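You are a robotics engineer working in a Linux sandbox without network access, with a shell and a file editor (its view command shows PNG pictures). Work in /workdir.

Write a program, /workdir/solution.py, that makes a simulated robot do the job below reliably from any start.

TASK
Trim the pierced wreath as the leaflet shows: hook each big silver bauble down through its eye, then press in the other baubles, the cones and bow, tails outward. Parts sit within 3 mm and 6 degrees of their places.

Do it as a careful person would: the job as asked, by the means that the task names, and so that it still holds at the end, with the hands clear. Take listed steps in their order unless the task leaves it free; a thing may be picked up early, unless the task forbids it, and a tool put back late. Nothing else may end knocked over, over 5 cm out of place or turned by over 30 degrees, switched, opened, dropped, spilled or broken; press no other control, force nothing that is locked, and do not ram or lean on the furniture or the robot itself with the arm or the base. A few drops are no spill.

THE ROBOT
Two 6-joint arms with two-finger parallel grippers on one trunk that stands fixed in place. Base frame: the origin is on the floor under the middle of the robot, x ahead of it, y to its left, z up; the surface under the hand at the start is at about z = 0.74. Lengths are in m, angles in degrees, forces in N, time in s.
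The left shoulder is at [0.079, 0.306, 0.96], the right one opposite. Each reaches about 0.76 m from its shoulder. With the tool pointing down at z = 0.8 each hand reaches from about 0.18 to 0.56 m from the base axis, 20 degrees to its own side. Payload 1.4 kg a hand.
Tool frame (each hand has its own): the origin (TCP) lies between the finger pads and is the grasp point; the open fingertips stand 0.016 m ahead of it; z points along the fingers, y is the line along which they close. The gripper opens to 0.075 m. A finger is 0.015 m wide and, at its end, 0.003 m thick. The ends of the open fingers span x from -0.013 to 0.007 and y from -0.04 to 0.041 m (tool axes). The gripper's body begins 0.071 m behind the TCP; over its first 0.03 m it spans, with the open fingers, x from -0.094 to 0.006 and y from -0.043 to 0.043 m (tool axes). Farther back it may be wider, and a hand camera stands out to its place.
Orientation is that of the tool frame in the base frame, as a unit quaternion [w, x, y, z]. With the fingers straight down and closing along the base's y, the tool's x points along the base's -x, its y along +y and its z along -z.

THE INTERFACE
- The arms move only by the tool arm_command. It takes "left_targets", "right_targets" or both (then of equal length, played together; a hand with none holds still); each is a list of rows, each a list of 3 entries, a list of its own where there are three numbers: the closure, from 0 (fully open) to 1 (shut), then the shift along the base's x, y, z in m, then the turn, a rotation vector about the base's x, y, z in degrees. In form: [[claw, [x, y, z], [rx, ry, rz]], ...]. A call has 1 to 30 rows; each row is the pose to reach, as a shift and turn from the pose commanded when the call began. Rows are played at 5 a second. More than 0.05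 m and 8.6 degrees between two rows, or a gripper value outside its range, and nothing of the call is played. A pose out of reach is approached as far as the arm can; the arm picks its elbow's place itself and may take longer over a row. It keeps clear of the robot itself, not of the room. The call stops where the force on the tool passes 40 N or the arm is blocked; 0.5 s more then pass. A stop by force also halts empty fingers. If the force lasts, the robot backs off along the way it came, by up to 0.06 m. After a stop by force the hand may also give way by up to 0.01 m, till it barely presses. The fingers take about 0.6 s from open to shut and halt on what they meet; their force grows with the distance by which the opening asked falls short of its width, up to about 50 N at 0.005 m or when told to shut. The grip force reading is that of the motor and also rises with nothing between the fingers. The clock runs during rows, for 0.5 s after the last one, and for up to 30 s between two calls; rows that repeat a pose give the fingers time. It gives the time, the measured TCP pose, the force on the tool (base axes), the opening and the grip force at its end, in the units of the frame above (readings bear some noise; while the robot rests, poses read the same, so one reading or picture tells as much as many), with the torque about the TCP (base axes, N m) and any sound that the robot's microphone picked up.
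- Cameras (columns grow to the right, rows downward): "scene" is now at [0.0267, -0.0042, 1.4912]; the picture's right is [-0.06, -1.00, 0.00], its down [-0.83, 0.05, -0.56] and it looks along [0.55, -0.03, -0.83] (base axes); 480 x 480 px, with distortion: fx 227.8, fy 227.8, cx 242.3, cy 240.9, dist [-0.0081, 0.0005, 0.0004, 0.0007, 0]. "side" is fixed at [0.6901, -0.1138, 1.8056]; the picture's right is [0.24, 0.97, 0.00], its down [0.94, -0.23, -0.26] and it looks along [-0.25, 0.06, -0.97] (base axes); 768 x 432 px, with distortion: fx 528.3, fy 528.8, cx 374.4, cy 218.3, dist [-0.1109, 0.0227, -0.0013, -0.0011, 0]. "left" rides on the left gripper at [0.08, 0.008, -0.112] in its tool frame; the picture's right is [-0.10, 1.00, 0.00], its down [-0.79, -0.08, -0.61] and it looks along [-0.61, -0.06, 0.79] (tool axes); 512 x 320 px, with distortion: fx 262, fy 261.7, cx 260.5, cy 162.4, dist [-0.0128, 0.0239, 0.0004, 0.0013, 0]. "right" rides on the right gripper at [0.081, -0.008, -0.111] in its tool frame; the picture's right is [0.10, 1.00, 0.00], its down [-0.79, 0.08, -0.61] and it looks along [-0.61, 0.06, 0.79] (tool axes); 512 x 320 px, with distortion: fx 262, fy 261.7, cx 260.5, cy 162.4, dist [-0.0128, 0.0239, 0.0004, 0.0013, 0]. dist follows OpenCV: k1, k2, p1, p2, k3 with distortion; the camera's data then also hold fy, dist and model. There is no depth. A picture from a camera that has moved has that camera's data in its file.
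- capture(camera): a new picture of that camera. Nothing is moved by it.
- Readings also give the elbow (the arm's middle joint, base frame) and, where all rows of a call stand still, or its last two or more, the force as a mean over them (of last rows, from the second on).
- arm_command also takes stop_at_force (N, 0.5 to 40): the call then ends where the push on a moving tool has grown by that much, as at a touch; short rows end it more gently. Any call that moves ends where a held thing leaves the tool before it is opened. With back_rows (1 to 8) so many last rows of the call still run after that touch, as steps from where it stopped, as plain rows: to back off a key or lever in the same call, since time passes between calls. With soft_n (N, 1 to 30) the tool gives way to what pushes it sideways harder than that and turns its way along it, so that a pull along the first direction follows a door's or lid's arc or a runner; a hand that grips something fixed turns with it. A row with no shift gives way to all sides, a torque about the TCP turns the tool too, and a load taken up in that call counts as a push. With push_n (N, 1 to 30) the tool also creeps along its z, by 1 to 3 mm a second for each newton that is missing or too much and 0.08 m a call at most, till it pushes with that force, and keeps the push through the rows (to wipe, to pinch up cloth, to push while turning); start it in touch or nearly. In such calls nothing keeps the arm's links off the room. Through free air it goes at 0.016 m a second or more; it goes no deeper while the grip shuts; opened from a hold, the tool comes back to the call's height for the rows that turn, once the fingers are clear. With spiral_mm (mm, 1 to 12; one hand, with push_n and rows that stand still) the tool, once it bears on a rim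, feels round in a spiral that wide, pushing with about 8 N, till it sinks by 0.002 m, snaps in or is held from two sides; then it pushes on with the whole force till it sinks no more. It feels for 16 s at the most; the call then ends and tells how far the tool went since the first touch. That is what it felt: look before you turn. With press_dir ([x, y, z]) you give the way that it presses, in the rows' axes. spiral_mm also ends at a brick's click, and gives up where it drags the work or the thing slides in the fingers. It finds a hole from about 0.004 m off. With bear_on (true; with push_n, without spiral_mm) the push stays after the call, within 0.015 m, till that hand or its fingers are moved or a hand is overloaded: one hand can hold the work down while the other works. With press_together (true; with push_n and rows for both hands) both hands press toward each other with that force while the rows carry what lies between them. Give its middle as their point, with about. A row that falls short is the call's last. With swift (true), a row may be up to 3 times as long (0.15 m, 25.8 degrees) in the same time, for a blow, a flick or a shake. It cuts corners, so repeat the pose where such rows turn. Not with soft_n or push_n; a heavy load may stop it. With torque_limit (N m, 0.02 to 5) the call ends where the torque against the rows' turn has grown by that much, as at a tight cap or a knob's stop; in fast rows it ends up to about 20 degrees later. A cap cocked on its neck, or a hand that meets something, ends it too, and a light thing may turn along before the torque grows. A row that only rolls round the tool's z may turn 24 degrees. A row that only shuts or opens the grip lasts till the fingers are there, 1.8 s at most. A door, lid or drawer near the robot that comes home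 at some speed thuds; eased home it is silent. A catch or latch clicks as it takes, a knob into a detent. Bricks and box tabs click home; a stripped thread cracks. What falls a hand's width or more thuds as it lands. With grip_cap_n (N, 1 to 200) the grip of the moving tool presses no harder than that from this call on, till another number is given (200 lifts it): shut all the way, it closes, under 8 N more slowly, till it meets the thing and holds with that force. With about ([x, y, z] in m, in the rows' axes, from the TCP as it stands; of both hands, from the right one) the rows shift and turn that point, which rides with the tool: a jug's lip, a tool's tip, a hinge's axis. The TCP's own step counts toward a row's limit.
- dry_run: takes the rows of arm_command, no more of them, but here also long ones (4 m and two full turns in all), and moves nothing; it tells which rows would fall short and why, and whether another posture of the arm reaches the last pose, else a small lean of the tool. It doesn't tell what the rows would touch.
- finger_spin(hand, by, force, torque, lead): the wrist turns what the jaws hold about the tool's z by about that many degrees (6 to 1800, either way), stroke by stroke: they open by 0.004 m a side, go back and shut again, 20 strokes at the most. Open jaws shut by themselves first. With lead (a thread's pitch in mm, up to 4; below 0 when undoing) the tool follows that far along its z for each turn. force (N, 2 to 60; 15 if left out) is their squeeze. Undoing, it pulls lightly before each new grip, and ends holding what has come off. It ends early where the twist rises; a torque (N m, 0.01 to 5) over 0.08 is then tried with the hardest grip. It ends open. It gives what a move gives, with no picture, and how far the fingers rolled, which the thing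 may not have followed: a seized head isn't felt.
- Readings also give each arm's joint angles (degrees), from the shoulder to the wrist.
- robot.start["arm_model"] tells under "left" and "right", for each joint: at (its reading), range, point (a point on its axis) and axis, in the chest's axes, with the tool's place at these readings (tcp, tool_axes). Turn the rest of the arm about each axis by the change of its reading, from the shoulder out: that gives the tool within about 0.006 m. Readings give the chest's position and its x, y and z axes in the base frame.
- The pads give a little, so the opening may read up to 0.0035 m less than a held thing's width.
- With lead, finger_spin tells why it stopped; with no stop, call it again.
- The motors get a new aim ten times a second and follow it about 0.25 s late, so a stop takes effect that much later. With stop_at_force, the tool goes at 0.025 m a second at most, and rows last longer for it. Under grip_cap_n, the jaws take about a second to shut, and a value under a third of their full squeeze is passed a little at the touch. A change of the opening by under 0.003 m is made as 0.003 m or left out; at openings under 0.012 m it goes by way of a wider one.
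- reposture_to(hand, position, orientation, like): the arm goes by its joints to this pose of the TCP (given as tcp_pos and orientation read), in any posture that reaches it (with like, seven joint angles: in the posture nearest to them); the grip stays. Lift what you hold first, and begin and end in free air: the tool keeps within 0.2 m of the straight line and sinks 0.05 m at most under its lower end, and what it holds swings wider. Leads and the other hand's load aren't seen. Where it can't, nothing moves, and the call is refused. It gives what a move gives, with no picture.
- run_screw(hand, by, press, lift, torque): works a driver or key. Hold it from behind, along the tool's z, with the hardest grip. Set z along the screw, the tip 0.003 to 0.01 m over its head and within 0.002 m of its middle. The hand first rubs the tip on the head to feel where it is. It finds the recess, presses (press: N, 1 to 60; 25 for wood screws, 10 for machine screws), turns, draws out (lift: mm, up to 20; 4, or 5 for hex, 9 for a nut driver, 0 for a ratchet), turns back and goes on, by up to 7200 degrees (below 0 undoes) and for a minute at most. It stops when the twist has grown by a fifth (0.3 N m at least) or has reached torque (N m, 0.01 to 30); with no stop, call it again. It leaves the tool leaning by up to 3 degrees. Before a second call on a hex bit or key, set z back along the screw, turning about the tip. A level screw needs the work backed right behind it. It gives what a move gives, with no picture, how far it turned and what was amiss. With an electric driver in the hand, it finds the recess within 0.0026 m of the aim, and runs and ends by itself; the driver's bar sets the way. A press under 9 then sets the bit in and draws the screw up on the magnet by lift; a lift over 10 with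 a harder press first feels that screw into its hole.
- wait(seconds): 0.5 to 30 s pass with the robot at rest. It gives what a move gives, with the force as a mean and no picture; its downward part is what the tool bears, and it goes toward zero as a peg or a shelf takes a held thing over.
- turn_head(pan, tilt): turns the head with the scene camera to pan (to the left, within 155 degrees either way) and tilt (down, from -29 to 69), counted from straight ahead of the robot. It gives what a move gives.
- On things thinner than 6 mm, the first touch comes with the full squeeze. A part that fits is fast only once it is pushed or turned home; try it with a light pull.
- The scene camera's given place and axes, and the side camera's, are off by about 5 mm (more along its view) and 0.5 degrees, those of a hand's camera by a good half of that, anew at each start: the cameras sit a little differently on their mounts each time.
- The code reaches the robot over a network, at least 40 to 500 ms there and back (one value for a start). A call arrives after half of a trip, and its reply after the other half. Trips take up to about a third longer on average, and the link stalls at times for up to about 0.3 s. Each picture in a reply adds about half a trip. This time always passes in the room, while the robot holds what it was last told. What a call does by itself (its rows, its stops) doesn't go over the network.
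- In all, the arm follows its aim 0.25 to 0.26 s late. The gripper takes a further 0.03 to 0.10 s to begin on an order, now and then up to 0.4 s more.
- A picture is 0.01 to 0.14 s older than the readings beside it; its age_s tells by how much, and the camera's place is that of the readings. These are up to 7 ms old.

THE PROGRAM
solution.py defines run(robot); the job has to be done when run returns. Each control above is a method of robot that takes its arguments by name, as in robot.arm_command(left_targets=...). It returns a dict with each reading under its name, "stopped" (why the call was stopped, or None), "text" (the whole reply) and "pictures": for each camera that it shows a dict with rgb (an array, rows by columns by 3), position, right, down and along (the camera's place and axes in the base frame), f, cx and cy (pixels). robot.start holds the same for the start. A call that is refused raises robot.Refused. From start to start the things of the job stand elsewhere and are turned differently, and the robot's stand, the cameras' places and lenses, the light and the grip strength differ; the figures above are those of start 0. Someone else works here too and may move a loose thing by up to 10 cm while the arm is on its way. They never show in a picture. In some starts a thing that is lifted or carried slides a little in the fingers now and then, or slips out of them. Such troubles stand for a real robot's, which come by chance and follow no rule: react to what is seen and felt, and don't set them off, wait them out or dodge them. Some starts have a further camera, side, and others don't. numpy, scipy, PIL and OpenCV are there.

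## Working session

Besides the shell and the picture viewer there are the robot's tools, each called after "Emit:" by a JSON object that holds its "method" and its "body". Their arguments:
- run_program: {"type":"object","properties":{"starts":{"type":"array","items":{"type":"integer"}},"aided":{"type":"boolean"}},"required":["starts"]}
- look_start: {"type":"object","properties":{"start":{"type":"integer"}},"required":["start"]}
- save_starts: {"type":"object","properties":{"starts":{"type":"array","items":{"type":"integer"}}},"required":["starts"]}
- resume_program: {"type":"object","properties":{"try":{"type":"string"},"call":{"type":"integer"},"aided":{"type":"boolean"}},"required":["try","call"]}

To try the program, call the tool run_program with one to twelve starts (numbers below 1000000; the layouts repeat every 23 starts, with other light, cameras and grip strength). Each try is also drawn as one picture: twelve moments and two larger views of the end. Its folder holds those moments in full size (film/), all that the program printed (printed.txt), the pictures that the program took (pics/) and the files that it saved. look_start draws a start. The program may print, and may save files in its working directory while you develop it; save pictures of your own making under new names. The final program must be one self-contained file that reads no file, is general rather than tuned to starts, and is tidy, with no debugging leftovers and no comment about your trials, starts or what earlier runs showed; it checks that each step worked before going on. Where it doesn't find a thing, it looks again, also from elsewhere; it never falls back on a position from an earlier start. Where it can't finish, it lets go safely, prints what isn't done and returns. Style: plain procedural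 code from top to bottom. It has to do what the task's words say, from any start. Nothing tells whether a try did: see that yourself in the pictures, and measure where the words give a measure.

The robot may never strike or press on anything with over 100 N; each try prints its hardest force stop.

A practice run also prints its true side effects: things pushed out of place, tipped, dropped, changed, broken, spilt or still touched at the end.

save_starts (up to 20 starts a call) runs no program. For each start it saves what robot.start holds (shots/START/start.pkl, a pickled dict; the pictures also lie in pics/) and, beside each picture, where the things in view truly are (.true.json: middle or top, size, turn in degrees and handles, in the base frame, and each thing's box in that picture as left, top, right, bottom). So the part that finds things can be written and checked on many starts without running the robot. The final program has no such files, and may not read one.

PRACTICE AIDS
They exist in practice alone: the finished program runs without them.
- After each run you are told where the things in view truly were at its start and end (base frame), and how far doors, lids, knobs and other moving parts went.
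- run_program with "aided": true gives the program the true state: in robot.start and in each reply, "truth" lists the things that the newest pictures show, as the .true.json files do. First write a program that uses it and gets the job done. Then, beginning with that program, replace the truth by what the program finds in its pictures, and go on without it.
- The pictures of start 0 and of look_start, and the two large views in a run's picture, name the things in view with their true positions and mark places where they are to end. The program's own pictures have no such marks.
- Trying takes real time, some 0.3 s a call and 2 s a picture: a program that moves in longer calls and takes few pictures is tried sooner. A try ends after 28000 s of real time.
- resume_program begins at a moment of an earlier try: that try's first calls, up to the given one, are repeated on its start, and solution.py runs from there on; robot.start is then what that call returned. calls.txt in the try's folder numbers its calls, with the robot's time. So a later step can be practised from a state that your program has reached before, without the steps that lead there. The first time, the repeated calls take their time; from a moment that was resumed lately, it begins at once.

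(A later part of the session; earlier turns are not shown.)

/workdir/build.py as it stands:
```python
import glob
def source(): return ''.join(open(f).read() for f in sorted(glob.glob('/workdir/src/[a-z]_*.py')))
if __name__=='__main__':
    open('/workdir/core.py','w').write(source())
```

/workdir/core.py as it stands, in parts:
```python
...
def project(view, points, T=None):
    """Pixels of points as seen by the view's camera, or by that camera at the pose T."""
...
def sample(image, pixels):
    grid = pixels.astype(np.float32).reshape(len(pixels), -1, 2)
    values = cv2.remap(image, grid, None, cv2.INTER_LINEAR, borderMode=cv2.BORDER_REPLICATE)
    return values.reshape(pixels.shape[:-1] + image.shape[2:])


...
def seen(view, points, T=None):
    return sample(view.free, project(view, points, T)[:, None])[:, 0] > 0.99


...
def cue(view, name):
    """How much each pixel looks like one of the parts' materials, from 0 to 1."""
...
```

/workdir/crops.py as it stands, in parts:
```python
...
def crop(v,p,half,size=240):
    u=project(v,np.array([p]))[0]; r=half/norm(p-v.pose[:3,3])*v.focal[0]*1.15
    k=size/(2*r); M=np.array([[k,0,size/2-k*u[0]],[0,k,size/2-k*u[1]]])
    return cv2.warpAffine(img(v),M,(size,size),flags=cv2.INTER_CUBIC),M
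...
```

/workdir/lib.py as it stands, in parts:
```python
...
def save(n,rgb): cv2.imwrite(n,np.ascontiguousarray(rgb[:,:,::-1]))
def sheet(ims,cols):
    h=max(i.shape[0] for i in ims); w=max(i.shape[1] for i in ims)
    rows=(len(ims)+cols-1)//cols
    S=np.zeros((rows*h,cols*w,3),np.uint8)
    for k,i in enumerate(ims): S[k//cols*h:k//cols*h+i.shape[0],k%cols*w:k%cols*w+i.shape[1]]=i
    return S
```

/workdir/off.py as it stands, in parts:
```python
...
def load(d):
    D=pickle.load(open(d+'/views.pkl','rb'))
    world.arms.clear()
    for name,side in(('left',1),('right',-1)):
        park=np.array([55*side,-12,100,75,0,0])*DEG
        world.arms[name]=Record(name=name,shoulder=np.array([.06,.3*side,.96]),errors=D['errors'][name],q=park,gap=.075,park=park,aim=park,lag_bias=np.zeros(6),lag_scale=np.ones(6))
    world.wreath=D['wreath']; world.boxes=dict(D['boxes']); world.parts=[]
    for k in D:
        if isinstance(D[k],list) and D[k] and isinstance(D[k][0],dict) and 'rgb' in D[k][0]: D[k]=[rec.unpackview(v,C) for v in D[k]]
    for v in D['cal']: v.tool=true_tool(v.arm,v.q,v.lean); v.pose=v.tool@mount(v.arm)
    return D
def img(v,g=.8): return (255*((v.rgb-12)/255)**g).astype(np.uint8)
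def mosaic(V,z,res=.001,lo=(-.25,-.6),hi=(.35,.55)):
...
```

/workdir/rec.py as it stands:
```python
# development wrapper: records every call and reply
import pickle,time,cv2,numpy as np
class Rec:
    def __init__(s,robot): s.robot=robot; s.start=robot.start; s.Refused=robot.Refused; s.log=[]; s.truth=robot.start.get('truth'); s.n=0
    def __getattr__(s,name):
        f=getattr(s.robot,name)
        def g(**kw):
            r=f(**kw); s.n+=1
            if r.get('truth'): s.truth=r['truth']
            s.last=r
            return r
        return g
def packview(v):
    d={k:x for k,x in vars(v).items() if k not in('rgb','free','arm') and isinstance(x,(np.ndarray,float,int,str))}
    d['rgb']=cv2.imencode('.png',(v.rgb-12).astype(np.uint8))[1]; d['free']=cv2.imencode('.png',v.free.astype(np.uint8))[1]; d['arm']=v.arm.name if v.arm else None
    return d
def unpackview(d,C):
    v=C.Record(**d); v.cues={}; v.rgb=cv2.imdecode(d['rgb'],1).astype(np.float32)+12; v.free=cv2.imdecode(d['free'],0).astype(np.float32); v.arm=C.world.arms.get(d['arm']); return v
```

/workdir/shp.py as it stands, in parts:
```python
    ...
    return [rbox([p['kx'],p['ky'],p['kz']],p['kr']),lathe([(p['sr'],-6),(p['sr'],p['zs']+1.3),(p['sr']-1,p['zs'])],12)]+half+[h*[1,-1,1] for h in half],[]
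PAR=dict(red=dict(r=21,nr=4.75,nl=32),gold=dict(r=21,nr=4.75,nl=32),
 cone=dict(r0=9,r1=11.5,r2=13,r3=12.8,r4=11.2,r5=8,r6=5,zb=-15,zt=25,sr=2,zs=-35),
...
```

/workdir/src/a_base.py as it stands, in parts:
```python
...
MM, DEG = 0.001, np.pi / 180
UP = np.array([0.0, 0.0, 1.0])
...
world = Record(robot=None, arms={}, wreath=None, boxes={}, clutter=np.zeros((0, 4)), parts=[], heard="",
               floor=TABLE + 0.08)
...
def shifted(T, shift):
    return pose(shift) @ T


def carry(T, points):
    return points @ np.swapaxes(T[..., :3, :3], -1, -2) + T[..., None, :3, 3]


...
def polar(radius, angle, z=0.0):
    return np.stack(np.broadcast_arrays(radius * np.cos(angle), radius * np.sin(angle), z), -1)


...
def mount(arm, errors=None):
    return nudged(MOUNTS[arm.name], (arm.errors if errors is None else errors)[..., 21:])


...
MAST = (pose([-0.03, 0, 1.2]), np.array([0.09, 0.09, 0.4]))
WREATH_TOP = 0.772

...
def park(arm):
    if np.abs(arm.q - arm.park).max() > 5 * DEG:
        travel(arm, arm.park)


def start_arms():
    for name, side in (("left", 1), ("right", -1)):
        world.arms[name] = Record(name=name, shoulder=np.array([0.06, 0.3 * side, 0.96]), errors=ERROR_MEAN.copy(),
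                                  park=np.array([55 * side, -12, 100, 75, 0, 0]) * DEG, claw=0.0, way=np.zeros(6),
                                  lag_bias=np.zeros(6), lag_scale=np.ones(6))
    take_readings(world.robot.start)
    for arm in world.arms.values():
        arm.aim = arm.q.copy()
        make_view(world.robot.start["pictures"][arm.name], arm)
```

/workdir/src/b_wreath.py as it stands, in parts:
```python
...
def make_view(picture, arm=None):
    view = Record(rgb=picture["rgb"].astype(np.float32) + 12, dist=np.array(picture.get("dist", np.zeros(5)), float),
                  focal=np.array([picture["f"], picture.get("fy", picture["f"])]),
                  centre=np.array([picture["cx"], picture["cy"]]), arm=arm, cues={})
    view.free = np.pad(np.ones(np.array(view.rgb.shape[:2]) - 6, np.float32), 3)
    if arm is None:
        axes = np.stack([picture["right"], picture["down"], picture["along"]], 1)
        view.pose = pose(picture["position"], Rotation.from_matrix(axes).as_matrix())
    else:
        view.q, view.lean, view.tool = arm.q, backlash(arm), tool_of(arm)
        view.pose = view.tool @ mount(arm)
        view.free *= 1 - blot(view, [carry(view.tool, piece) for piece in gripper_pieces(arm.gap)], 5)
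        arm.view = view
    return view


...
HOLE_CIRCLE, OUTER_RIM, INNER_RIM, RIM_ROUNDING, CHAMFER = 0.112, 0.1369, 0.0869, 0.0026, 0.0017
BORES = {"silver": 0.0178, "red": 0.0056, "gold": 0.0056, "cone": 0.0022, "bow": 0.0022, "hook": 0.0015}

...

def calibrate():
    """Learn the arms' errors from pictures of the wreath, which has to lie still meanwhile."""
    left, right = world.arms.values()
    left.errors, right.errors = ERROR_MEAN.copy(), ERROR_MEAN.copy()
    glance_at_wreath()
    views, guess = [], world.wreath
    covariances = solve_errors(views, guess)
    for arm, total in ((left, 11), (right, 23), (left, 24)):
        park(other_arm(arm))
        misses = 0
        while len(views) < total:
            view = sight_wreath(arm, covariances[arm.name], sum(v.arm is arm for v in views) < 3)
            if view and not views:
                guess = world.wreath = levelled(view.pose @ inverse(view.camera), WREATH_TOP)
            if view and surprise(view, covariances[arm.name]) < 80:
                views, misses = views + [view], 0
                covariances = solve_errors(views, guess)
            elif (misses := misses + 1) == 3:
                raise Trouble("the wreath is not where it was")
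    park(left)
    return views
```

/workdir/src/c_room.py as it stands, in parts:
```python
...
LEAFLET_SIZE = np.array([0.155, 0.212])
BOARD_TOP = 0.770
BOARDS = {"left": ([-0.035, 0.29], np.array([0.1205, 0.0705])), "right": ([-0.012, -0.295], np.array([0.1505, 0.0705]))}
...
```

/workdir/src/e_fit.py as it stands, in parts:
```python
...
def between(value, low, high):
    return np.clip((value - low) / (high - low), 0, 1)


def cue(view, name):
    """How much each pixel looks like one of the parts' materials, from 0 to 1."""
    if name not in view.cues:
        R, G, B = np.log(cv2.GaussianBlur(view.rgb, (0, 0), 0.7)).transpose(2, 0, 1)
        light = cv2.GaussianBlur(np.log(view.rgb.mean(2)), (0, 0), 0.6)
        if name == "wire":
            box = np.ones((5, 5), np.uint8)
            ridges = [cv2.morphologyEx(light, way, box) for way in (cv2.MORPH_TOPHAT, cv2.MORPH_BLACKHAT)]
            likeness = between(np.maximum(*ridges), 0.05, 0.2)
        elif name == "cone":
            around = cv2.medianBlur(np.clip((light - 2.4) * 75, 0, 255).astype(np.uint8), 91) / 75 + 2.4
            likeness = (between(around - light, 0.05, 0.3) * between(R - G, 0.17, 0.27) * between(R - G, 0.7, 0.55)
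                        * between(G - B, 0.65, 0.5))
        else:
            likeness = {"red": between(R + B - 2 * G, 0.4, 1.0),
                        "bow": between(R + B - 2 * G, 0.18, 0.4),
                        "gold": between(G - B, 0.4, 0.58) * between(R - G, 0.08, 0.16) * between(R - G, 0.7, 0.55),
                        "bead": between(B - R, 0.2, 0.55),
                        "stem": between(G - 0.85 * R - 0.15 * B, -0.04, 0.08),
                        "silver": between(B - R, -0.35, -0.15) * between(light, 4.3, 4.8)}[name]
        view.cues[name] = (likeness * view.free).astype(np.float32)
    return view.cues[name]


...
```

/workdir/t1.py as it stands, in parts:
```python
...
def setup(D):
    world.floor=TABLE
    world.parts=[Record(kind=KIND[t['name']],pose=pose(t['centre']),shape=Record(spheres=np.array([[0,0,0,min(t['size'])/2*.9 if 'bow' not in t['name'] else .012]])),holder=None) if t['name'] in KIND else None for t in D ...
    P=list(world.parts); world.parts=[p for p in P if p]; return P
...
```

View /workdir/v/a.png

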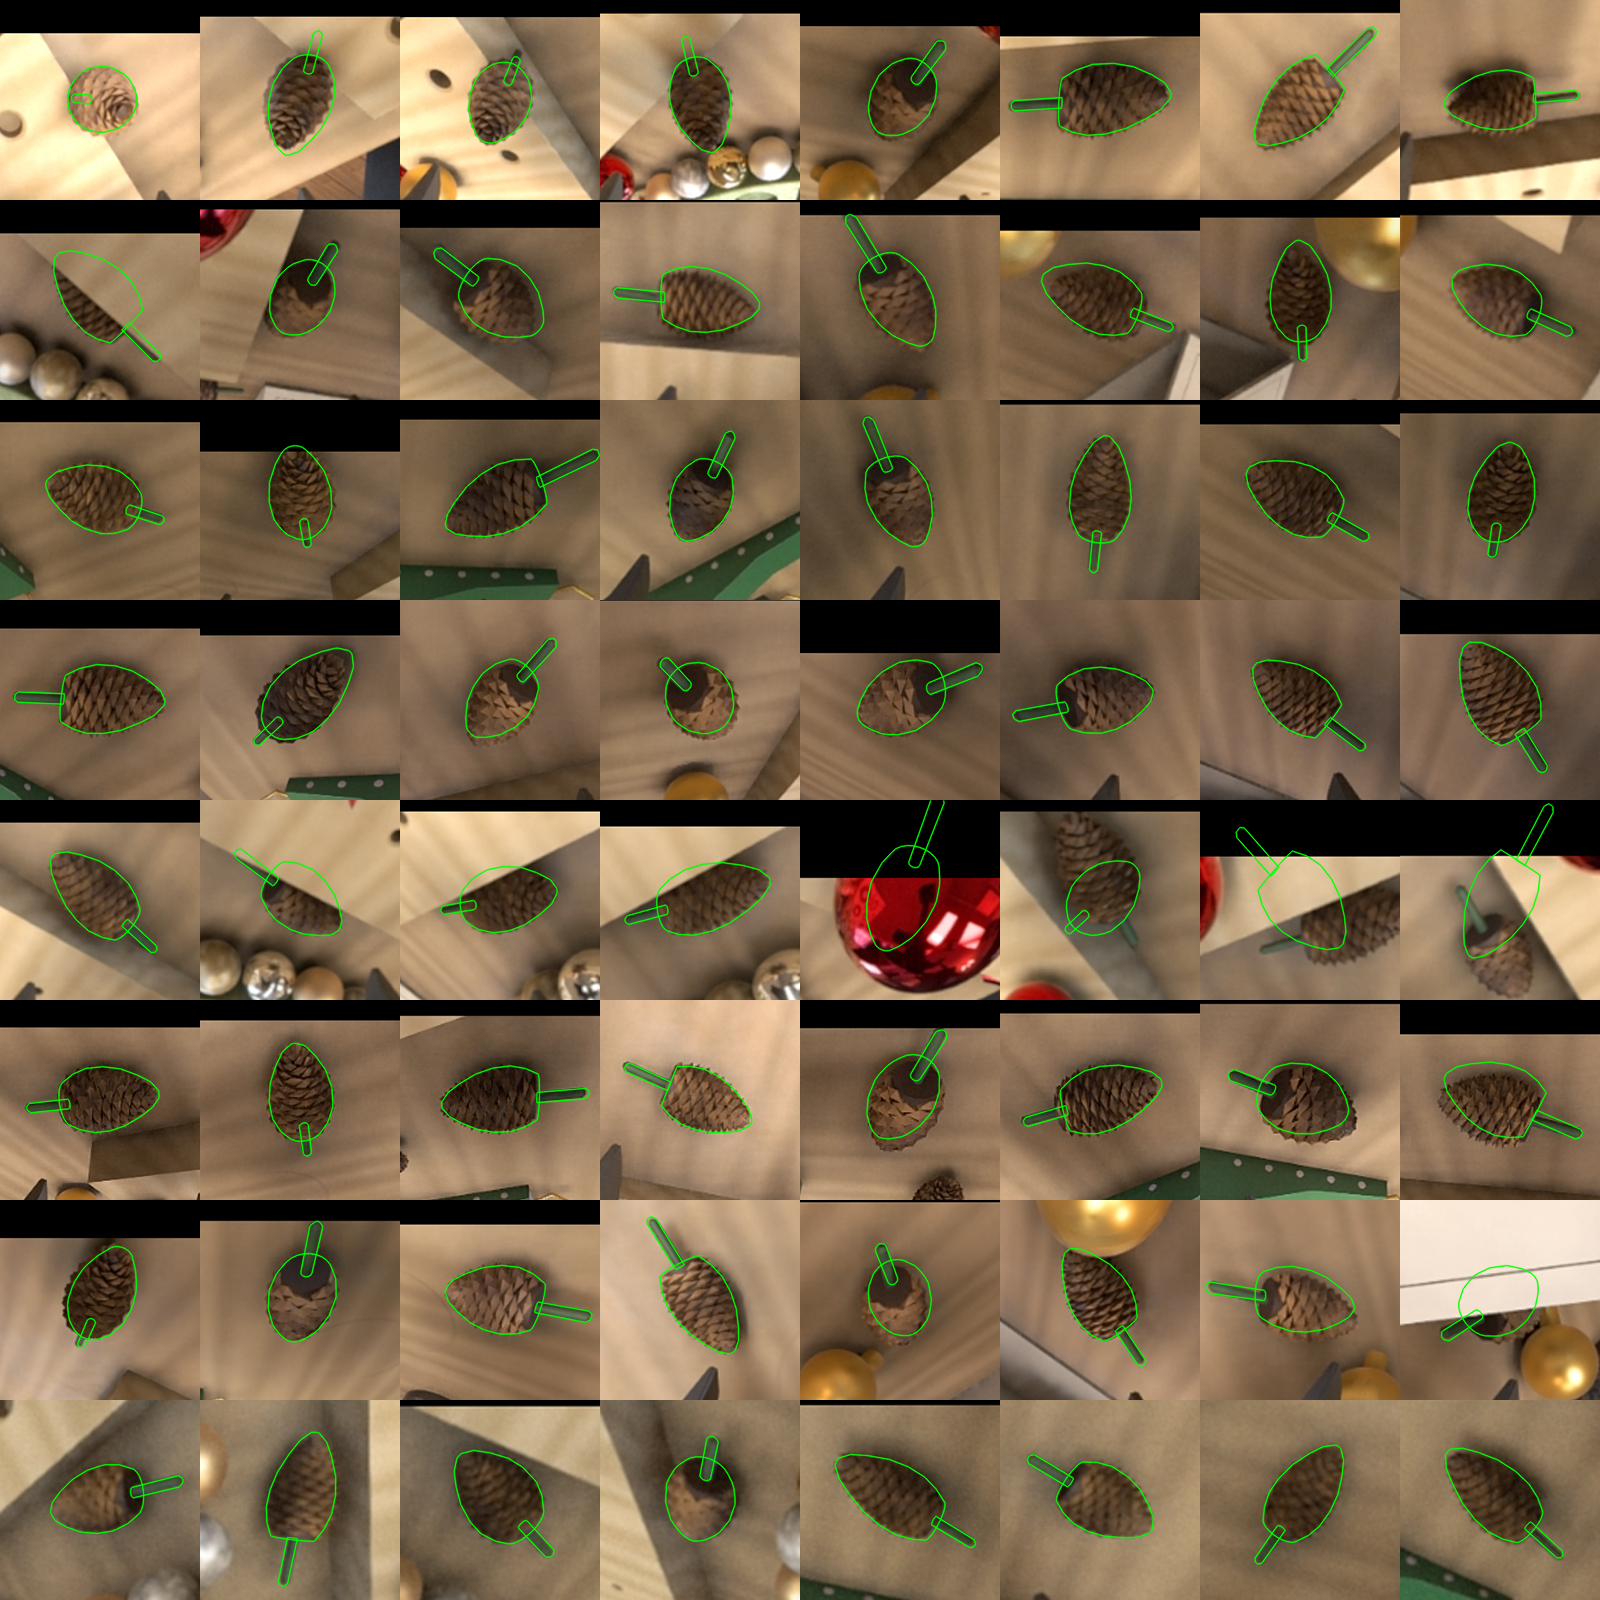

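```bash
cd /workdir && cat > t3.py <<'EOF'
from t1 import *
for s in (1,2,5,7,9,10,12,20):
    D=load(f'runs/015_start{s}')
    for a in ('left','right'):
        X=[];Y=[]
        for v in D['cal']+D['survey']+D['close']:
            if not v.arm or v.arm.name!=a: continue
            P=carry(world.wreath,polar(.097,np.arange(0,360,3)*DEG)); m=seen(v,P)
            if m.sum()>25:
                c=np.median(np.log(sample(v.rgb,project(v,P[m])[:,None])[:,0]),0); X.append([c[0]-c[1],c[2]-c[1],c[1]])
            P=carry(world.wreath,polar(.03,np.arange(0,360,9)*DEG,-.03)); m=seen(v,P)
            if m.sum()>25:
                c=np.median(np.log(sample(v.rgb,project(v,P[m])[:,None])[:,0]),0); Y.append([c[0]-c[1],c[2]-c[1],c[1]])
        print(s,a,len(X),np.median(X,0),np.std(X,0),np.median(Y,0),np.std(Y,0))
EOF
python3 t3.py
```

```text
1 left 26 [-0.07 -0.44  5.31] [0.01 0.02 0.05] [ 0.19 -0.32  5.16] [0.02 0.02 0.05]
1 right 22 [-0.04 -0.35  5.54] [0.02 0.1  0.08] [ 0.21 -0.27  5.32] [0.07 0.04 0.1 ]
2 left 24 [-0.06 -0.41  5.2 ] [0.01 0.02 0.05] [ 0.19 -0.28  5.02] [0.03 0.02 0.04]
2 right 21 [-0.06 -0.36  5.17] [0.02 0.09 0.07] [ 0.2  -0.24  4.98] [0.06 0.03 0.07]
5 left 24 [-0.06 -0.43  5.02] [0.02 0.03 0.06] [ 0.21 -0.3   4.8 ] [0.04 0.04 0.07]
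5 right 20 [-0.09 -0.37  5.07] [0.02 0.1  0.08] [ 0.18 -0.26  4.82] [0.04 0.06 0.07]
7 left 27 [-0.05 -0.42  5.17] [0.01 0.02 0.06] [ 0.21 -0.3   4.99] [0.05 0.03 0.07]
7 right 18 [-0.06 -0.32  5.09] [0.01 0.09 0.07] [ 0.19 -0.19  4.89] [0.06 0.06 0.08]
9 left 23 [-0.02 -0.44  5.1 ] [0.01 0.02 0.03] [ 0.24 -0.32  4.93] [0.03 0.02 0.04]
9 right 22 [-0.08 -0.37  5.32] [0.01 0.08 0.08] [ 0.18 -0.27  5.14] [0.05 0.03 0.09]
10 left 23 [-0.1  -0.33  5.29] [0.01 0.01 0.04] [ 0.15 -0.2   5.14] [0.01 0.01 0.05]
10 right 22 [-0.04 -0.3   5.35] [0.02 0.05 0.07] [ 0.2  -0.2   5.15] [0.05 0.03 0.1 ]
12 left 24 [-0.08 -0.34  5.39] [0.01 0.02 0.06] [ 0.18 -0.22  5.23] [0.04 0.03 0.06]
12 right 22 [-0.06 -0.29  5.47] [0.16 0.11 0.23] [ 0.18 -0.2   5.27] [0.05 0.03 0.1 ]
20 left 21 [-0.08 -0.44  5.09] [0.01 0.02 0.07] [ 0.18 -0.29  4.91] [0.01 0.02 0.05]
20 right 28 [-0.1  -0.36  5.1 ] [0.01 0.06 0.07] [ 0.16 -0.25  4.91] [0.06 0.08 0.06]
```

View /workdir/v/b.png

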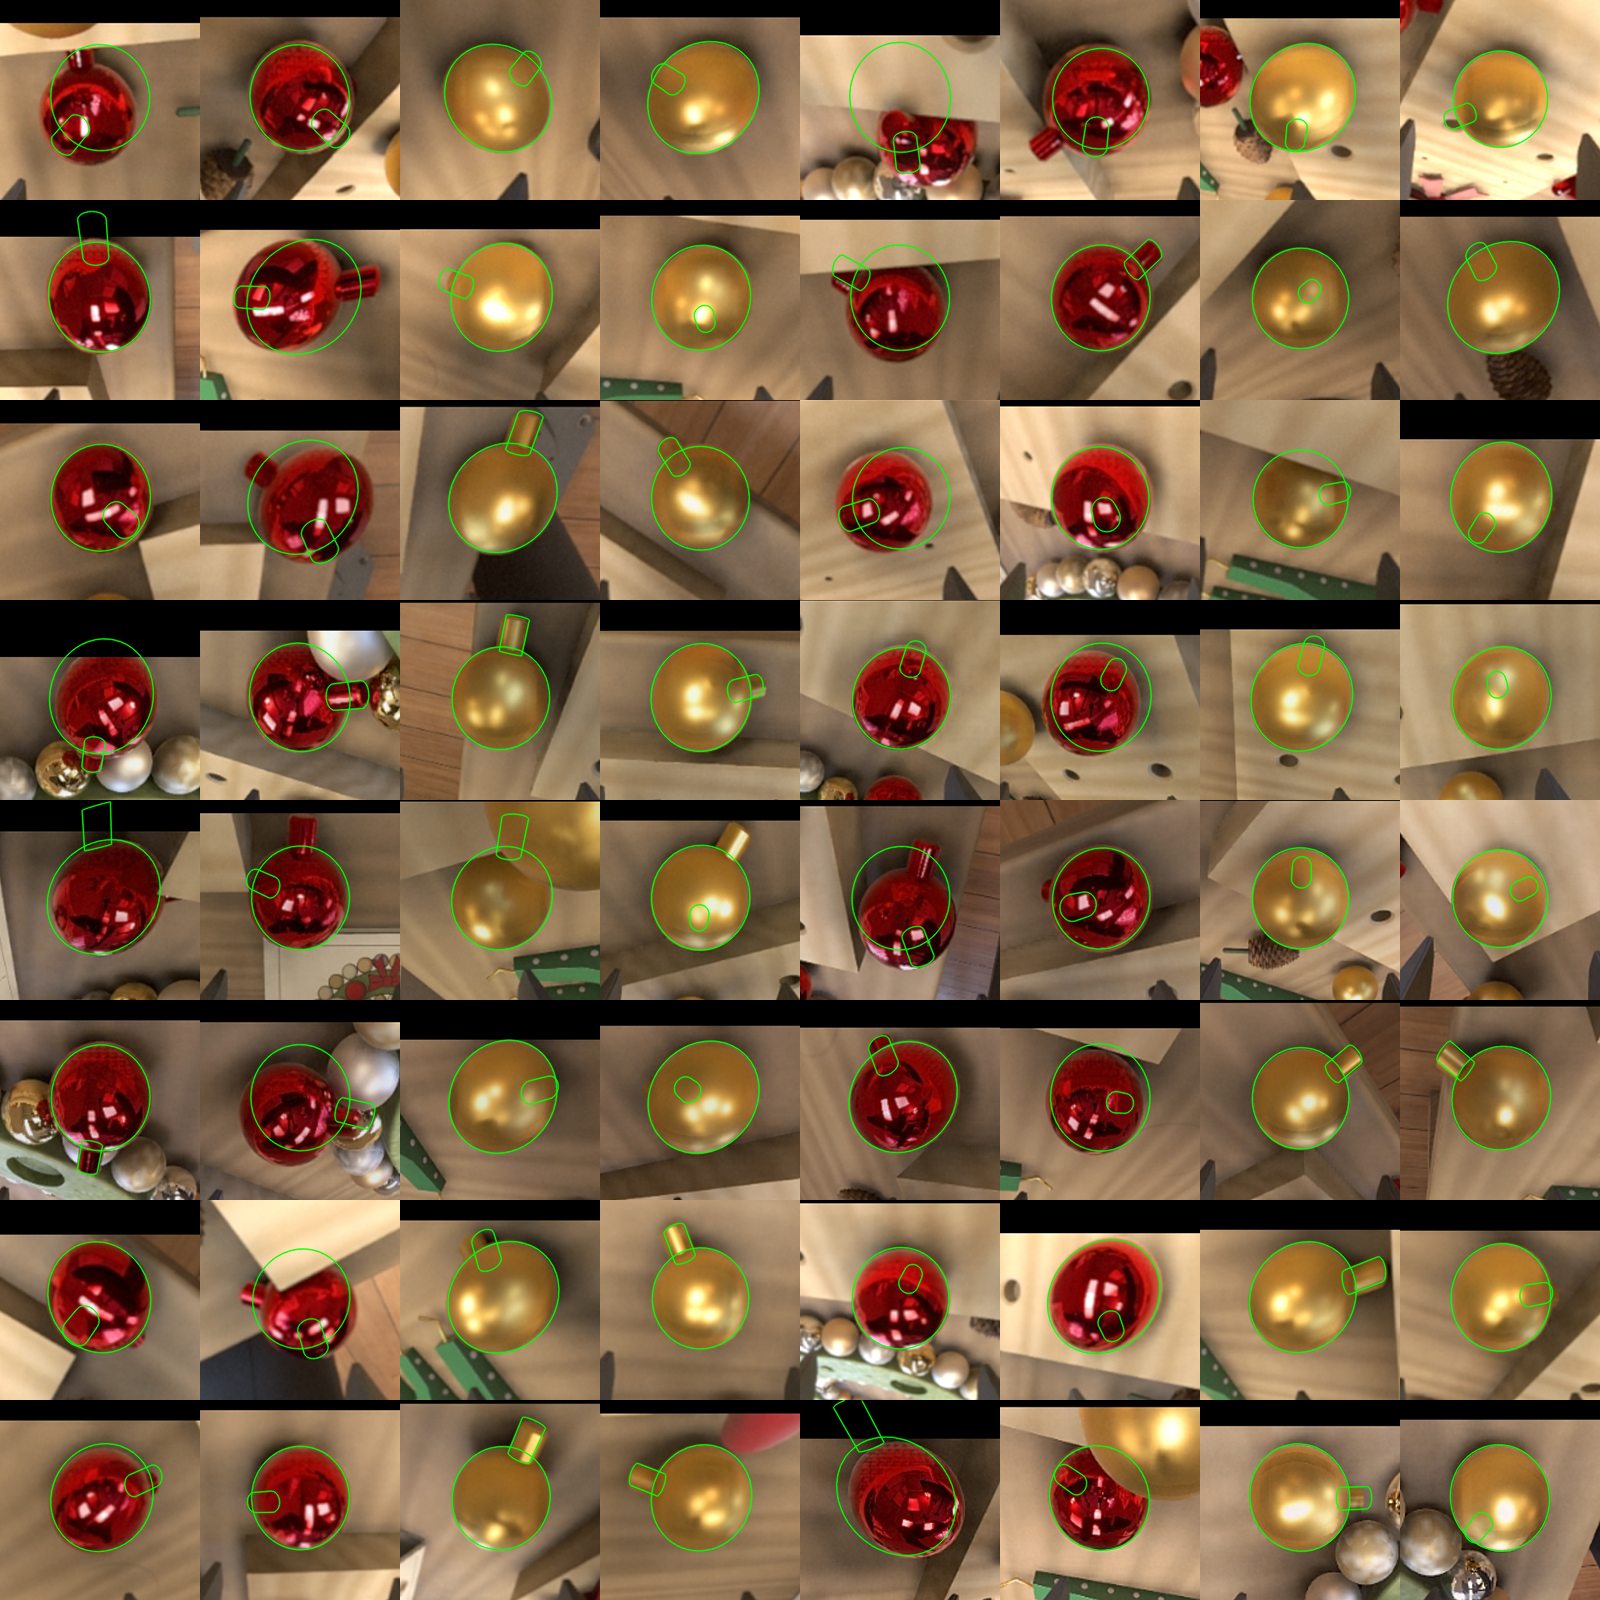

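```bash
cd /workdir && sed -i 's/^WREATH_TOP = 0.772/WREATH_TOP = 0.7692/' src/a_base.py && sed -i 's/^BOARD_TOP = 0.770/BOARD_TOP = 0.7675/' src/c_room.py && python3 build.py && python3 - <<'EOF'
s=open('off.py').read()
s=s.replace("    return D\ndef img","""    dz=WREATH_TOP-world.wreath[2,3]
    if dz<-.002:
        for k in ('cal','survey','close'):
            for v in D.get(k,[]):
                v.pose=shifted(v.pose,dz*UP)
                if v.arm: v.tool=shifted(v.tool,dz*UP)
        world.wreath=shifted(world.wreath,dz*UP)
        for a in world.arms.values(): a.errors=a.errors.copy(); a.errors[17]+=dz
        for k in ('left','right'):
            if k in world.boxes: world.boxes[k]=(shifted(world.boxes[k][0],dz*UP),world.boxes[k][1])
    return D
def img""")
open('off.py','w').write(s)
EOF
cat > t4.py <<'EOF'
from t1 import *
ims=[]
for s in (1,7,12):
    D=load(f'runs/015_start{s}'); P=setup(D)
    for v,i in zip(D['close'],D['idx']):
        t=D['truth'][i]
        if sys.argv[1] in t['name']:
            c,M=crop(v,np.array(t['centre']),.04,200); ims.append(c)
            ims.append(np.repeat((cv2.warpAffine(cue(v,sys.argv[2]),M,(200,200))*255).astype(np.uint8)[...,None],3,2))
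save('v/a.png',sheet(ims[:32],8))
EOF
python3 t4.py red red
```

```text
(no output)
```

View /workdir/v/a.png

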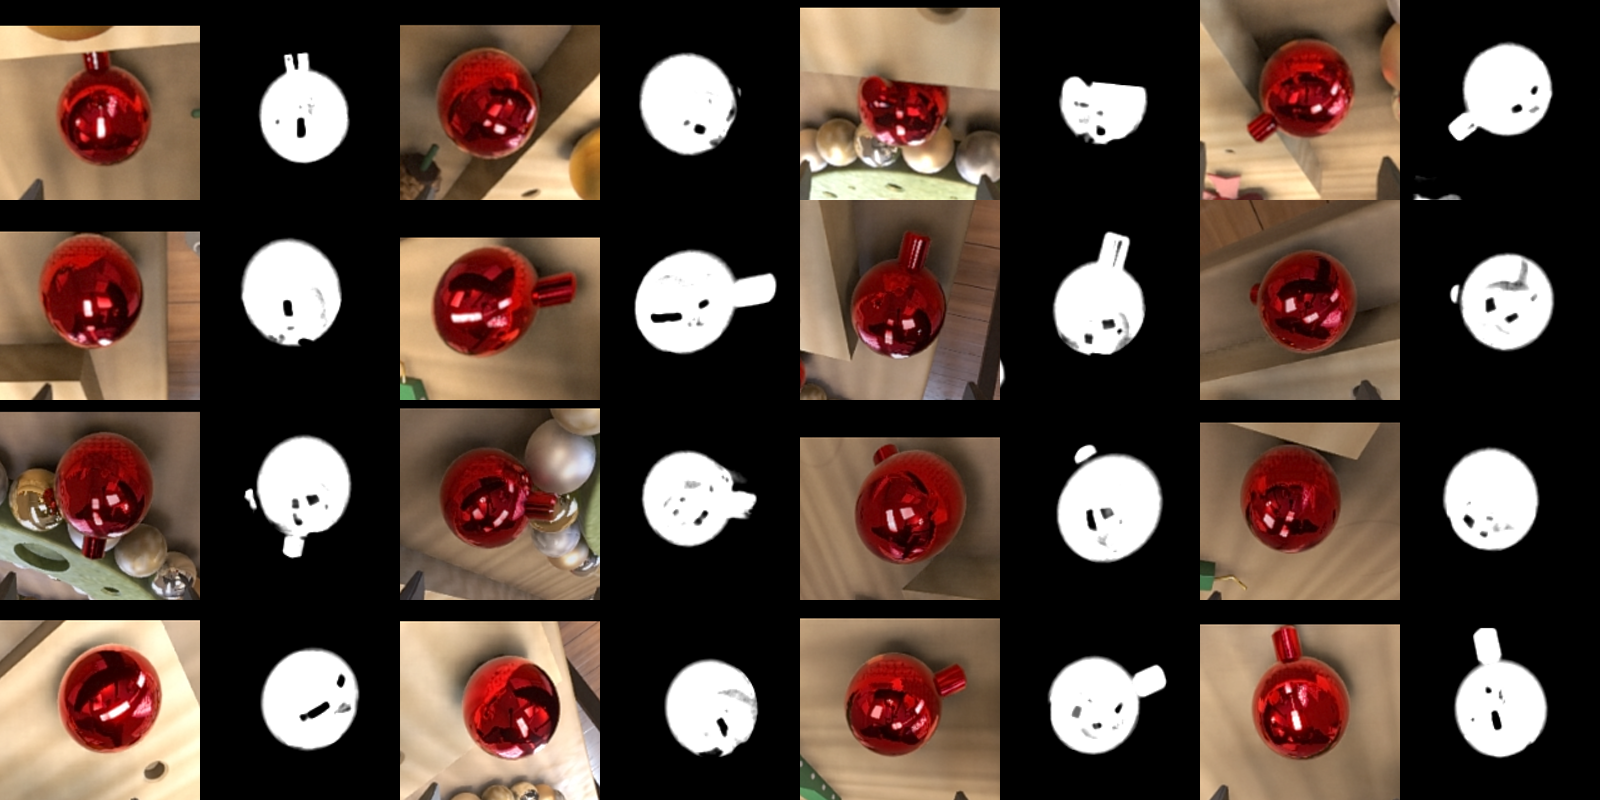

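```bash
cd /workdir && python3 - <<'EOF'
s=open('src/b_wreath.py').read()
s=s.replace('''        view.pose = view.tool @ mount(arm)
''','''        view.pose, view.rgb = view.tool @ mount(arm), view.rgb * arm.gains
''')
s=s.replace('''def calibrate():''','''def balance_colours(arm, views):
    """Take the cast out of an arm's camera, by the colour in which it shows the wreath's top."""
    ring, colours = polar(0.097, np.arange(0, 360, 3) * DEG), []
    for view in views:
        if view.arm is arm:
            colours += list(sample(view.rgb, project(view, ring, view.camera)[None])[0, seen(view, ring, view.camera)])
    arm.gains = (arm.gains * WREATH_COLOUR / np.median(colours, 0)).astype(np.float32)


def calibrate():''')
s=s.replace('''    park(left)
    return views''','''    park(left)
    for arm in (left, right):
        balance_colours(arm, views)
    return views''')
s=s.replace('BORES = {','WREATH_COLOUR = np.array([170, 181, 123])\nBORES = {')
open('src/b_wreath.py','w').write(s)
s=open('src/a_base.py').read()
s=s.replace("lag_bias=np.zeros(6), lag_scale=np.ones(6))","lag_bias=np.zeros(6), lag_scale=np.ones(6), gains=np.ones(3, np.float32))")
open('src/a_base.py','w').write(s)
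s=open('rec.py').read()
s=s.replace("""d['rgb']=cv2.imencode('.png',(v.rgb-12).astype(np.uint8))[1];""","""d['gains']=v.arm.gains if v.arm else np.ones(3,np.float32); d['rgb']=cv2.imencode('.png',np.clip(v.rgb/d['gains']-11.5,0,255).astype(np.uint8))[1];""")
s=s.replace("""v.rgb=cv2.imdecode(d['rgb'],1).astype(np.float32)+12;""","""v.rgb=(cv2.imdecode(d['rgb'],1).astype(np.float32)+12)*d.get('gains',np.float32(1));""")
open('rec.py','w').write(s)
s=open('off.py').read()
s=s.replace("lag_scale=np.ones(6))","lag_scale=np.ones(6),gains=np.ones(3,np.float32))")
s=s.replace("    dz=WREATH_TOP","""    if not hasattr(D['cal'][0],'gains'):
        for a in world.arms.values():
            balance_colours(a,D['cal'])
            for k in ('survey','close'):
                for v in D.get(k,[]):
                    if v.arm is a: v.rgb=v.rgb*a.gains
    dz=WREATH_TOP""")
s=s.replace("(255*((v.rgb-12)/255)**g)","(255*np.clip((v.rgb-12)/255,0,1)**g)")
open('off.py','w').write(s)
s=open('src/e_fit.py').read()
s=s.replace('"red": between(R + B - 2 * G, 0.4, 1.0)','"red": between(R + B - 2 * G, 0.25, 0.9)')
a=s.index('            around = cv2.medianBlur'); b=s.index('        else:\n            likeness = {')
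s=s[:a]+'''            rough = np.clip(np.abs(light - cv2.GaussianBlur(light, (0, 0), 1.8)) * 2000, 0, 255).astype(np.uint8)
            likeness = (between(cv2.medianBlur(rough, 5) / 2000, 0.004, 0.018) * between(light, 5.2, 4.7)
                        * between(R - G, 0.19, 0.28) * between(R - G, 0.7, 0.55) * between(G - B, 0.65, 0.5))
'''+s[b:]
open('src/e_fit.py','w').write(s)
s=open('shp.py').read()
s=s.replace("red=dict(r=21,","red=dict(r=20,")
open('shp.py','w').write(s)
EOF
python3 build.py; sed -i 's/for s in (1,7,12)/for s in (1,9,10,20)/; s/ims\[:32\]/ims[:64]/' t4.py; python3 t4.py cone cone
```

```text
(no output)
```

View /workdir/v/a.png

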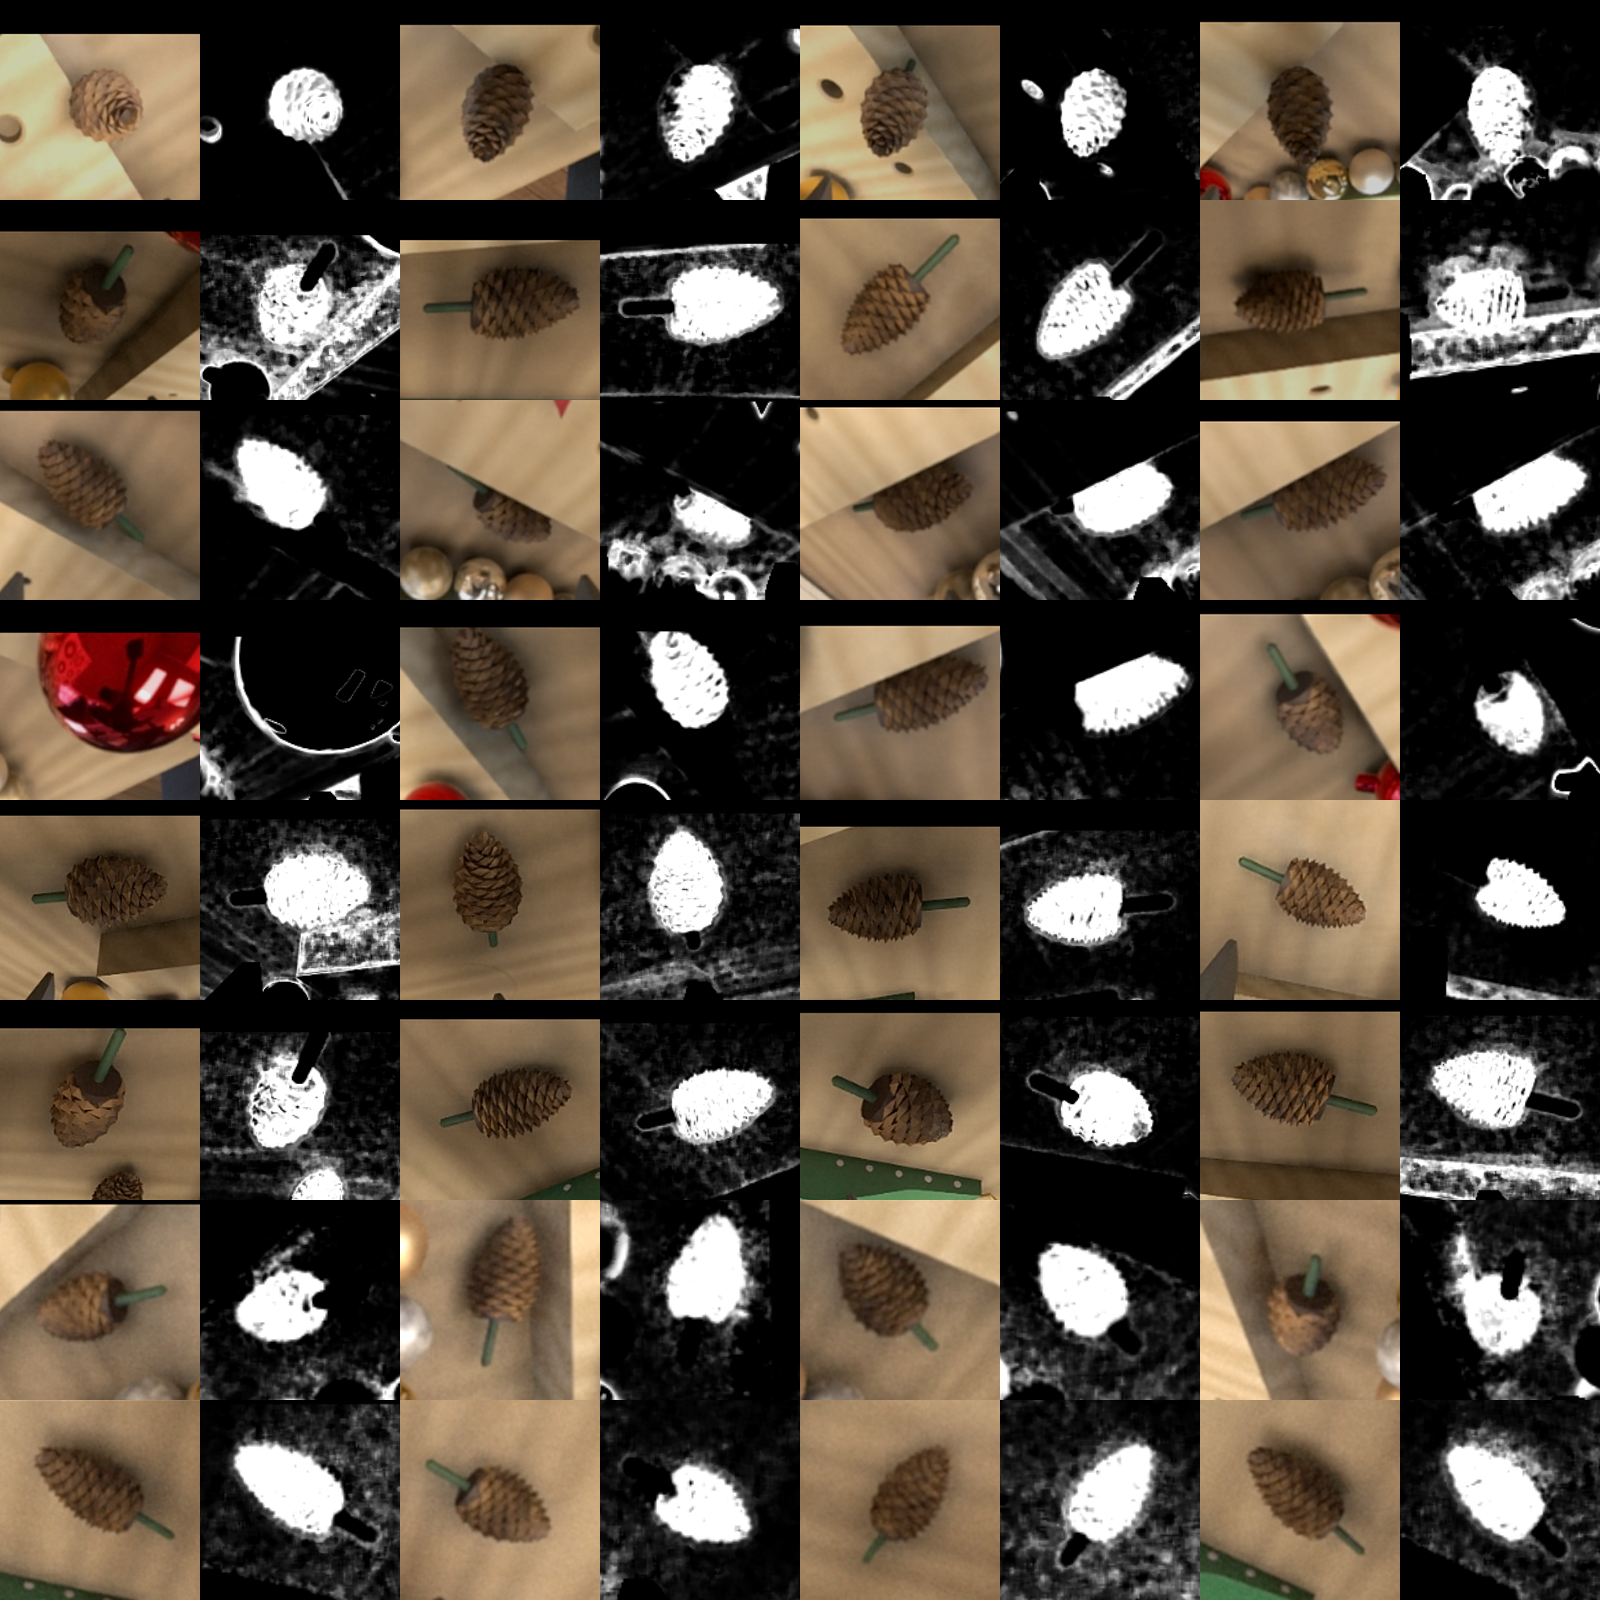

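```bash
cd /workdir && python3 - <<'EOF'
s=open('src/e_fit.py').read()
s=s.replace('''/ 2000, 0.004, 0.018) * between(light, 5.2, 4.7)
                        * between(R - G, 0.19, 0.28) * between(R - G, 0.7, 0.55) * between(G - B, 0.65, 0.5))''','''/ 2000, 0.007, 0.025) * between(light, 5.2, 4.7)
                        * between(R - G, 0.19, 0.29) * between(R - G, 0.7, 0.55) * between(R + B - 2 * G, -0.25, -0.1))''')
open('src/e_fit.py','w').write(s)
EOF
python3 build.py; python3 t1.py cone | cut -c1-100; python3 t2.py cone zb,zt | tail -3;  cp v/a.png v/b.png; python3 t1.py red,gold | grep red; python3 t2.py red | tail -3;  python3 t2.py gold | tail -3
```

```text
1 12 cone tilt 6/5.1 [ 0.07 -0.95  4.85] [165   8] [309  13] 0.4s
1 13 cone tilt 90/89.7 [ 5.02 -1.86  0.73] [196 132] [301 135] 0.4s
2 12 cone tilt 90/90.0 [ 3.66 -2.41 -0.43] [192  94] [251 101] 0.3s
2 13 cone tilt 90/91.6 [-0.38 -7.33  0.19] [216  79] [304  92] 0.3s
5 12 cone tilt 90/90.4 [-8.26 -7.2   0.32] [197  91] [289  99] 0.4s
5 13 cone tilt 90/89.1 [-4.08 -8.69 -0.76] [221  78] [303  85] 0.3s
7 12 cone tilt 90/90.2 [3.13 0.42 1.28] [196  92] [302  99] 0.3s
7 13 cone tilt 90/89.9 [ 2.88 -3.51  0.08] [223 129] [303 129] 0.3s
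9 12 cone tilt 90/88.2 [-6.22  1.08  0.29] [149  50] [230  72] 0.3s
9 13 cone tilt 90/82.3 [-25.5   -6.82  -3.26] [42  0] [173   0] 0.4s
10 12 cone tilt 90/89.9 [-6.69 -3.5  -0.06] [189 105] [305 111] 0.4s
10 13 cone tilt 90/90.5 [ 3.47 -5.26 -0.14] [197 117] [303 119] 0.3s
12 12 cone tilt 90/89.9 [ 0.09 -2.78  0.78] [158 101] [303 110] 0.4s
12 13 cone tilt 90/90.1 [ 2.98 -0.98  0.32] [123  70] [220  71] 0.3s
20 16 cone tilt 90/90.0 [ 7.56 -0.46  0.87] [184  67] [250  72] 0.3s
20 17 cone tilt 90/90.3 [-0.14  2.37 -0.42] [236  83] [279  84] 0.3s
7 [0.75 0.95] slip 0.6 res 0.35 dz -0.08866611192054341
{'r0': 8.92, 'r1': 12.28, 'r2': 13.52, 'r3': 13.32, 'r4': 11.6, 'r5': 8.28, 'r6': 4.95, 'zb': -15, 'zt': 25, 'sr': 2.11, 'zs': -34.82}
sd {'r0': 0.07, 'r1': 0.05, 'r2': 0.04, 'r3': 0.04, 'r4': 0.04, 'r5': 0.05, 'r6': 0.07, 'sr': 0.02, 'zs': 0.07}
1 4 red tilt 68/48.9 [ 1.09 -7.09  3.36] [117  12] [147  28] 0.2s
1 7 red tilt 122/143.6 [ 5.45  2.19 -9.76] [41 12] [99 29] 0.1s
1 10 red tilt 58/76.9 [ 0.7  -5.6   3.99] [89 40] [147  47] 0.2s
2 4 red tilt 58/55.7 [ 2.63 -4.69  3.52] [102  34] [136  43] 0.2s
2 7 red tilt 58/53.1 [-5.87 -0.45  4.17] [134  27] [152  29] 0.2s
2 10 red tilt 0/25.4 [-1.71 -3.04  6.24] [135   0] [160   0] 0.2s
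5 4 red tilt 98/97.9 [-6.66 -5.01 -0.11] [106  16] [118  23] 0.2s
5 7 red tilt 0/26.6 [-2.86 -1.88  6.35] [135   0] [153   0] 0.2s
5 10 red tilt 58/66.6 [ 0.08 -4.7   2.68] [112  22] [134  36] 0.2s
7 4 red tilt 58/59.7 [0.4  2.84 3.75] [97 17] [146  48] 0.2s
7 7 red tilt 128/69.4 [-2.39 -4.75 -1.86] [111   0] [153   0] 0.2s
7 10 red tilt 58/56.0 [-5.63  3.06  4.9 ] [136  17] [153  19] 0.2s
9 4 red tilt 58/55.4 [-3.98 -4.22  4.29] [109  25] [136  32] 0.2s
9 7 red tilt 0/45.5 [-1.73 -0.72  7.04] [128   4] [155   4] 0.2s
9 10 red tilt 58/56.2 [-4.67 -3.87  4.96] [121  18] [148  27] 0.2s
10 4 red tilt 58/45.9 [-2.62 -8.19  3.41] [99  1] [153   7] 0.2s
10 7 red tilt 0/38.8 [-0.2  -3.56  5.48] [99  0] [153   0] 0.1s
10 10 red tilt 0/13.8 [-0.54 -2.83  4.86] [107   0] [146   0] 0.2s
12 4 red tilt 0/34.4 [-0.37  1.3   6.02] [98  0] [155   0] 0.2s
12 7 red tilt 58/55.9 [-0.63 -2.07  5.6 ] [110  44] [146  60] 0.2s
12 10 red tilt 0/47.9 [-1.42  2.52  6.12] [126   7] [150   7] 0.2s
20 9 red tilt 0/39.7 [2.54 0.31 7.95] [144   0] [160   0] 0.2s
20 12 red tilt 0/29.0 [3.18 0.38 6.63] [141   0] [153   0] 0.2s
20 14 red tilt 167/167.1 [ 3.91  0.37 -6.6 ] [103  21] [148  22] 0.2s
7 [0.81 0.72] slip 0.4 res 0.38 dz 4.308703387627344
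{'r': 20.2, 'nr': 5.02, 'nl': 30.89}
sd {'r': 0.02, 'nr': 0.04, 'nl': 0.09}
7 [0.92 0.79] slip 0.49 res 0.18 dz 3.6714021984149414
{'r': 20.89, 'nr': 5.26, 'nl': 30.73}
sd {'r': 0.02, 'nr': 0.05, 'nl': 0.1}
```

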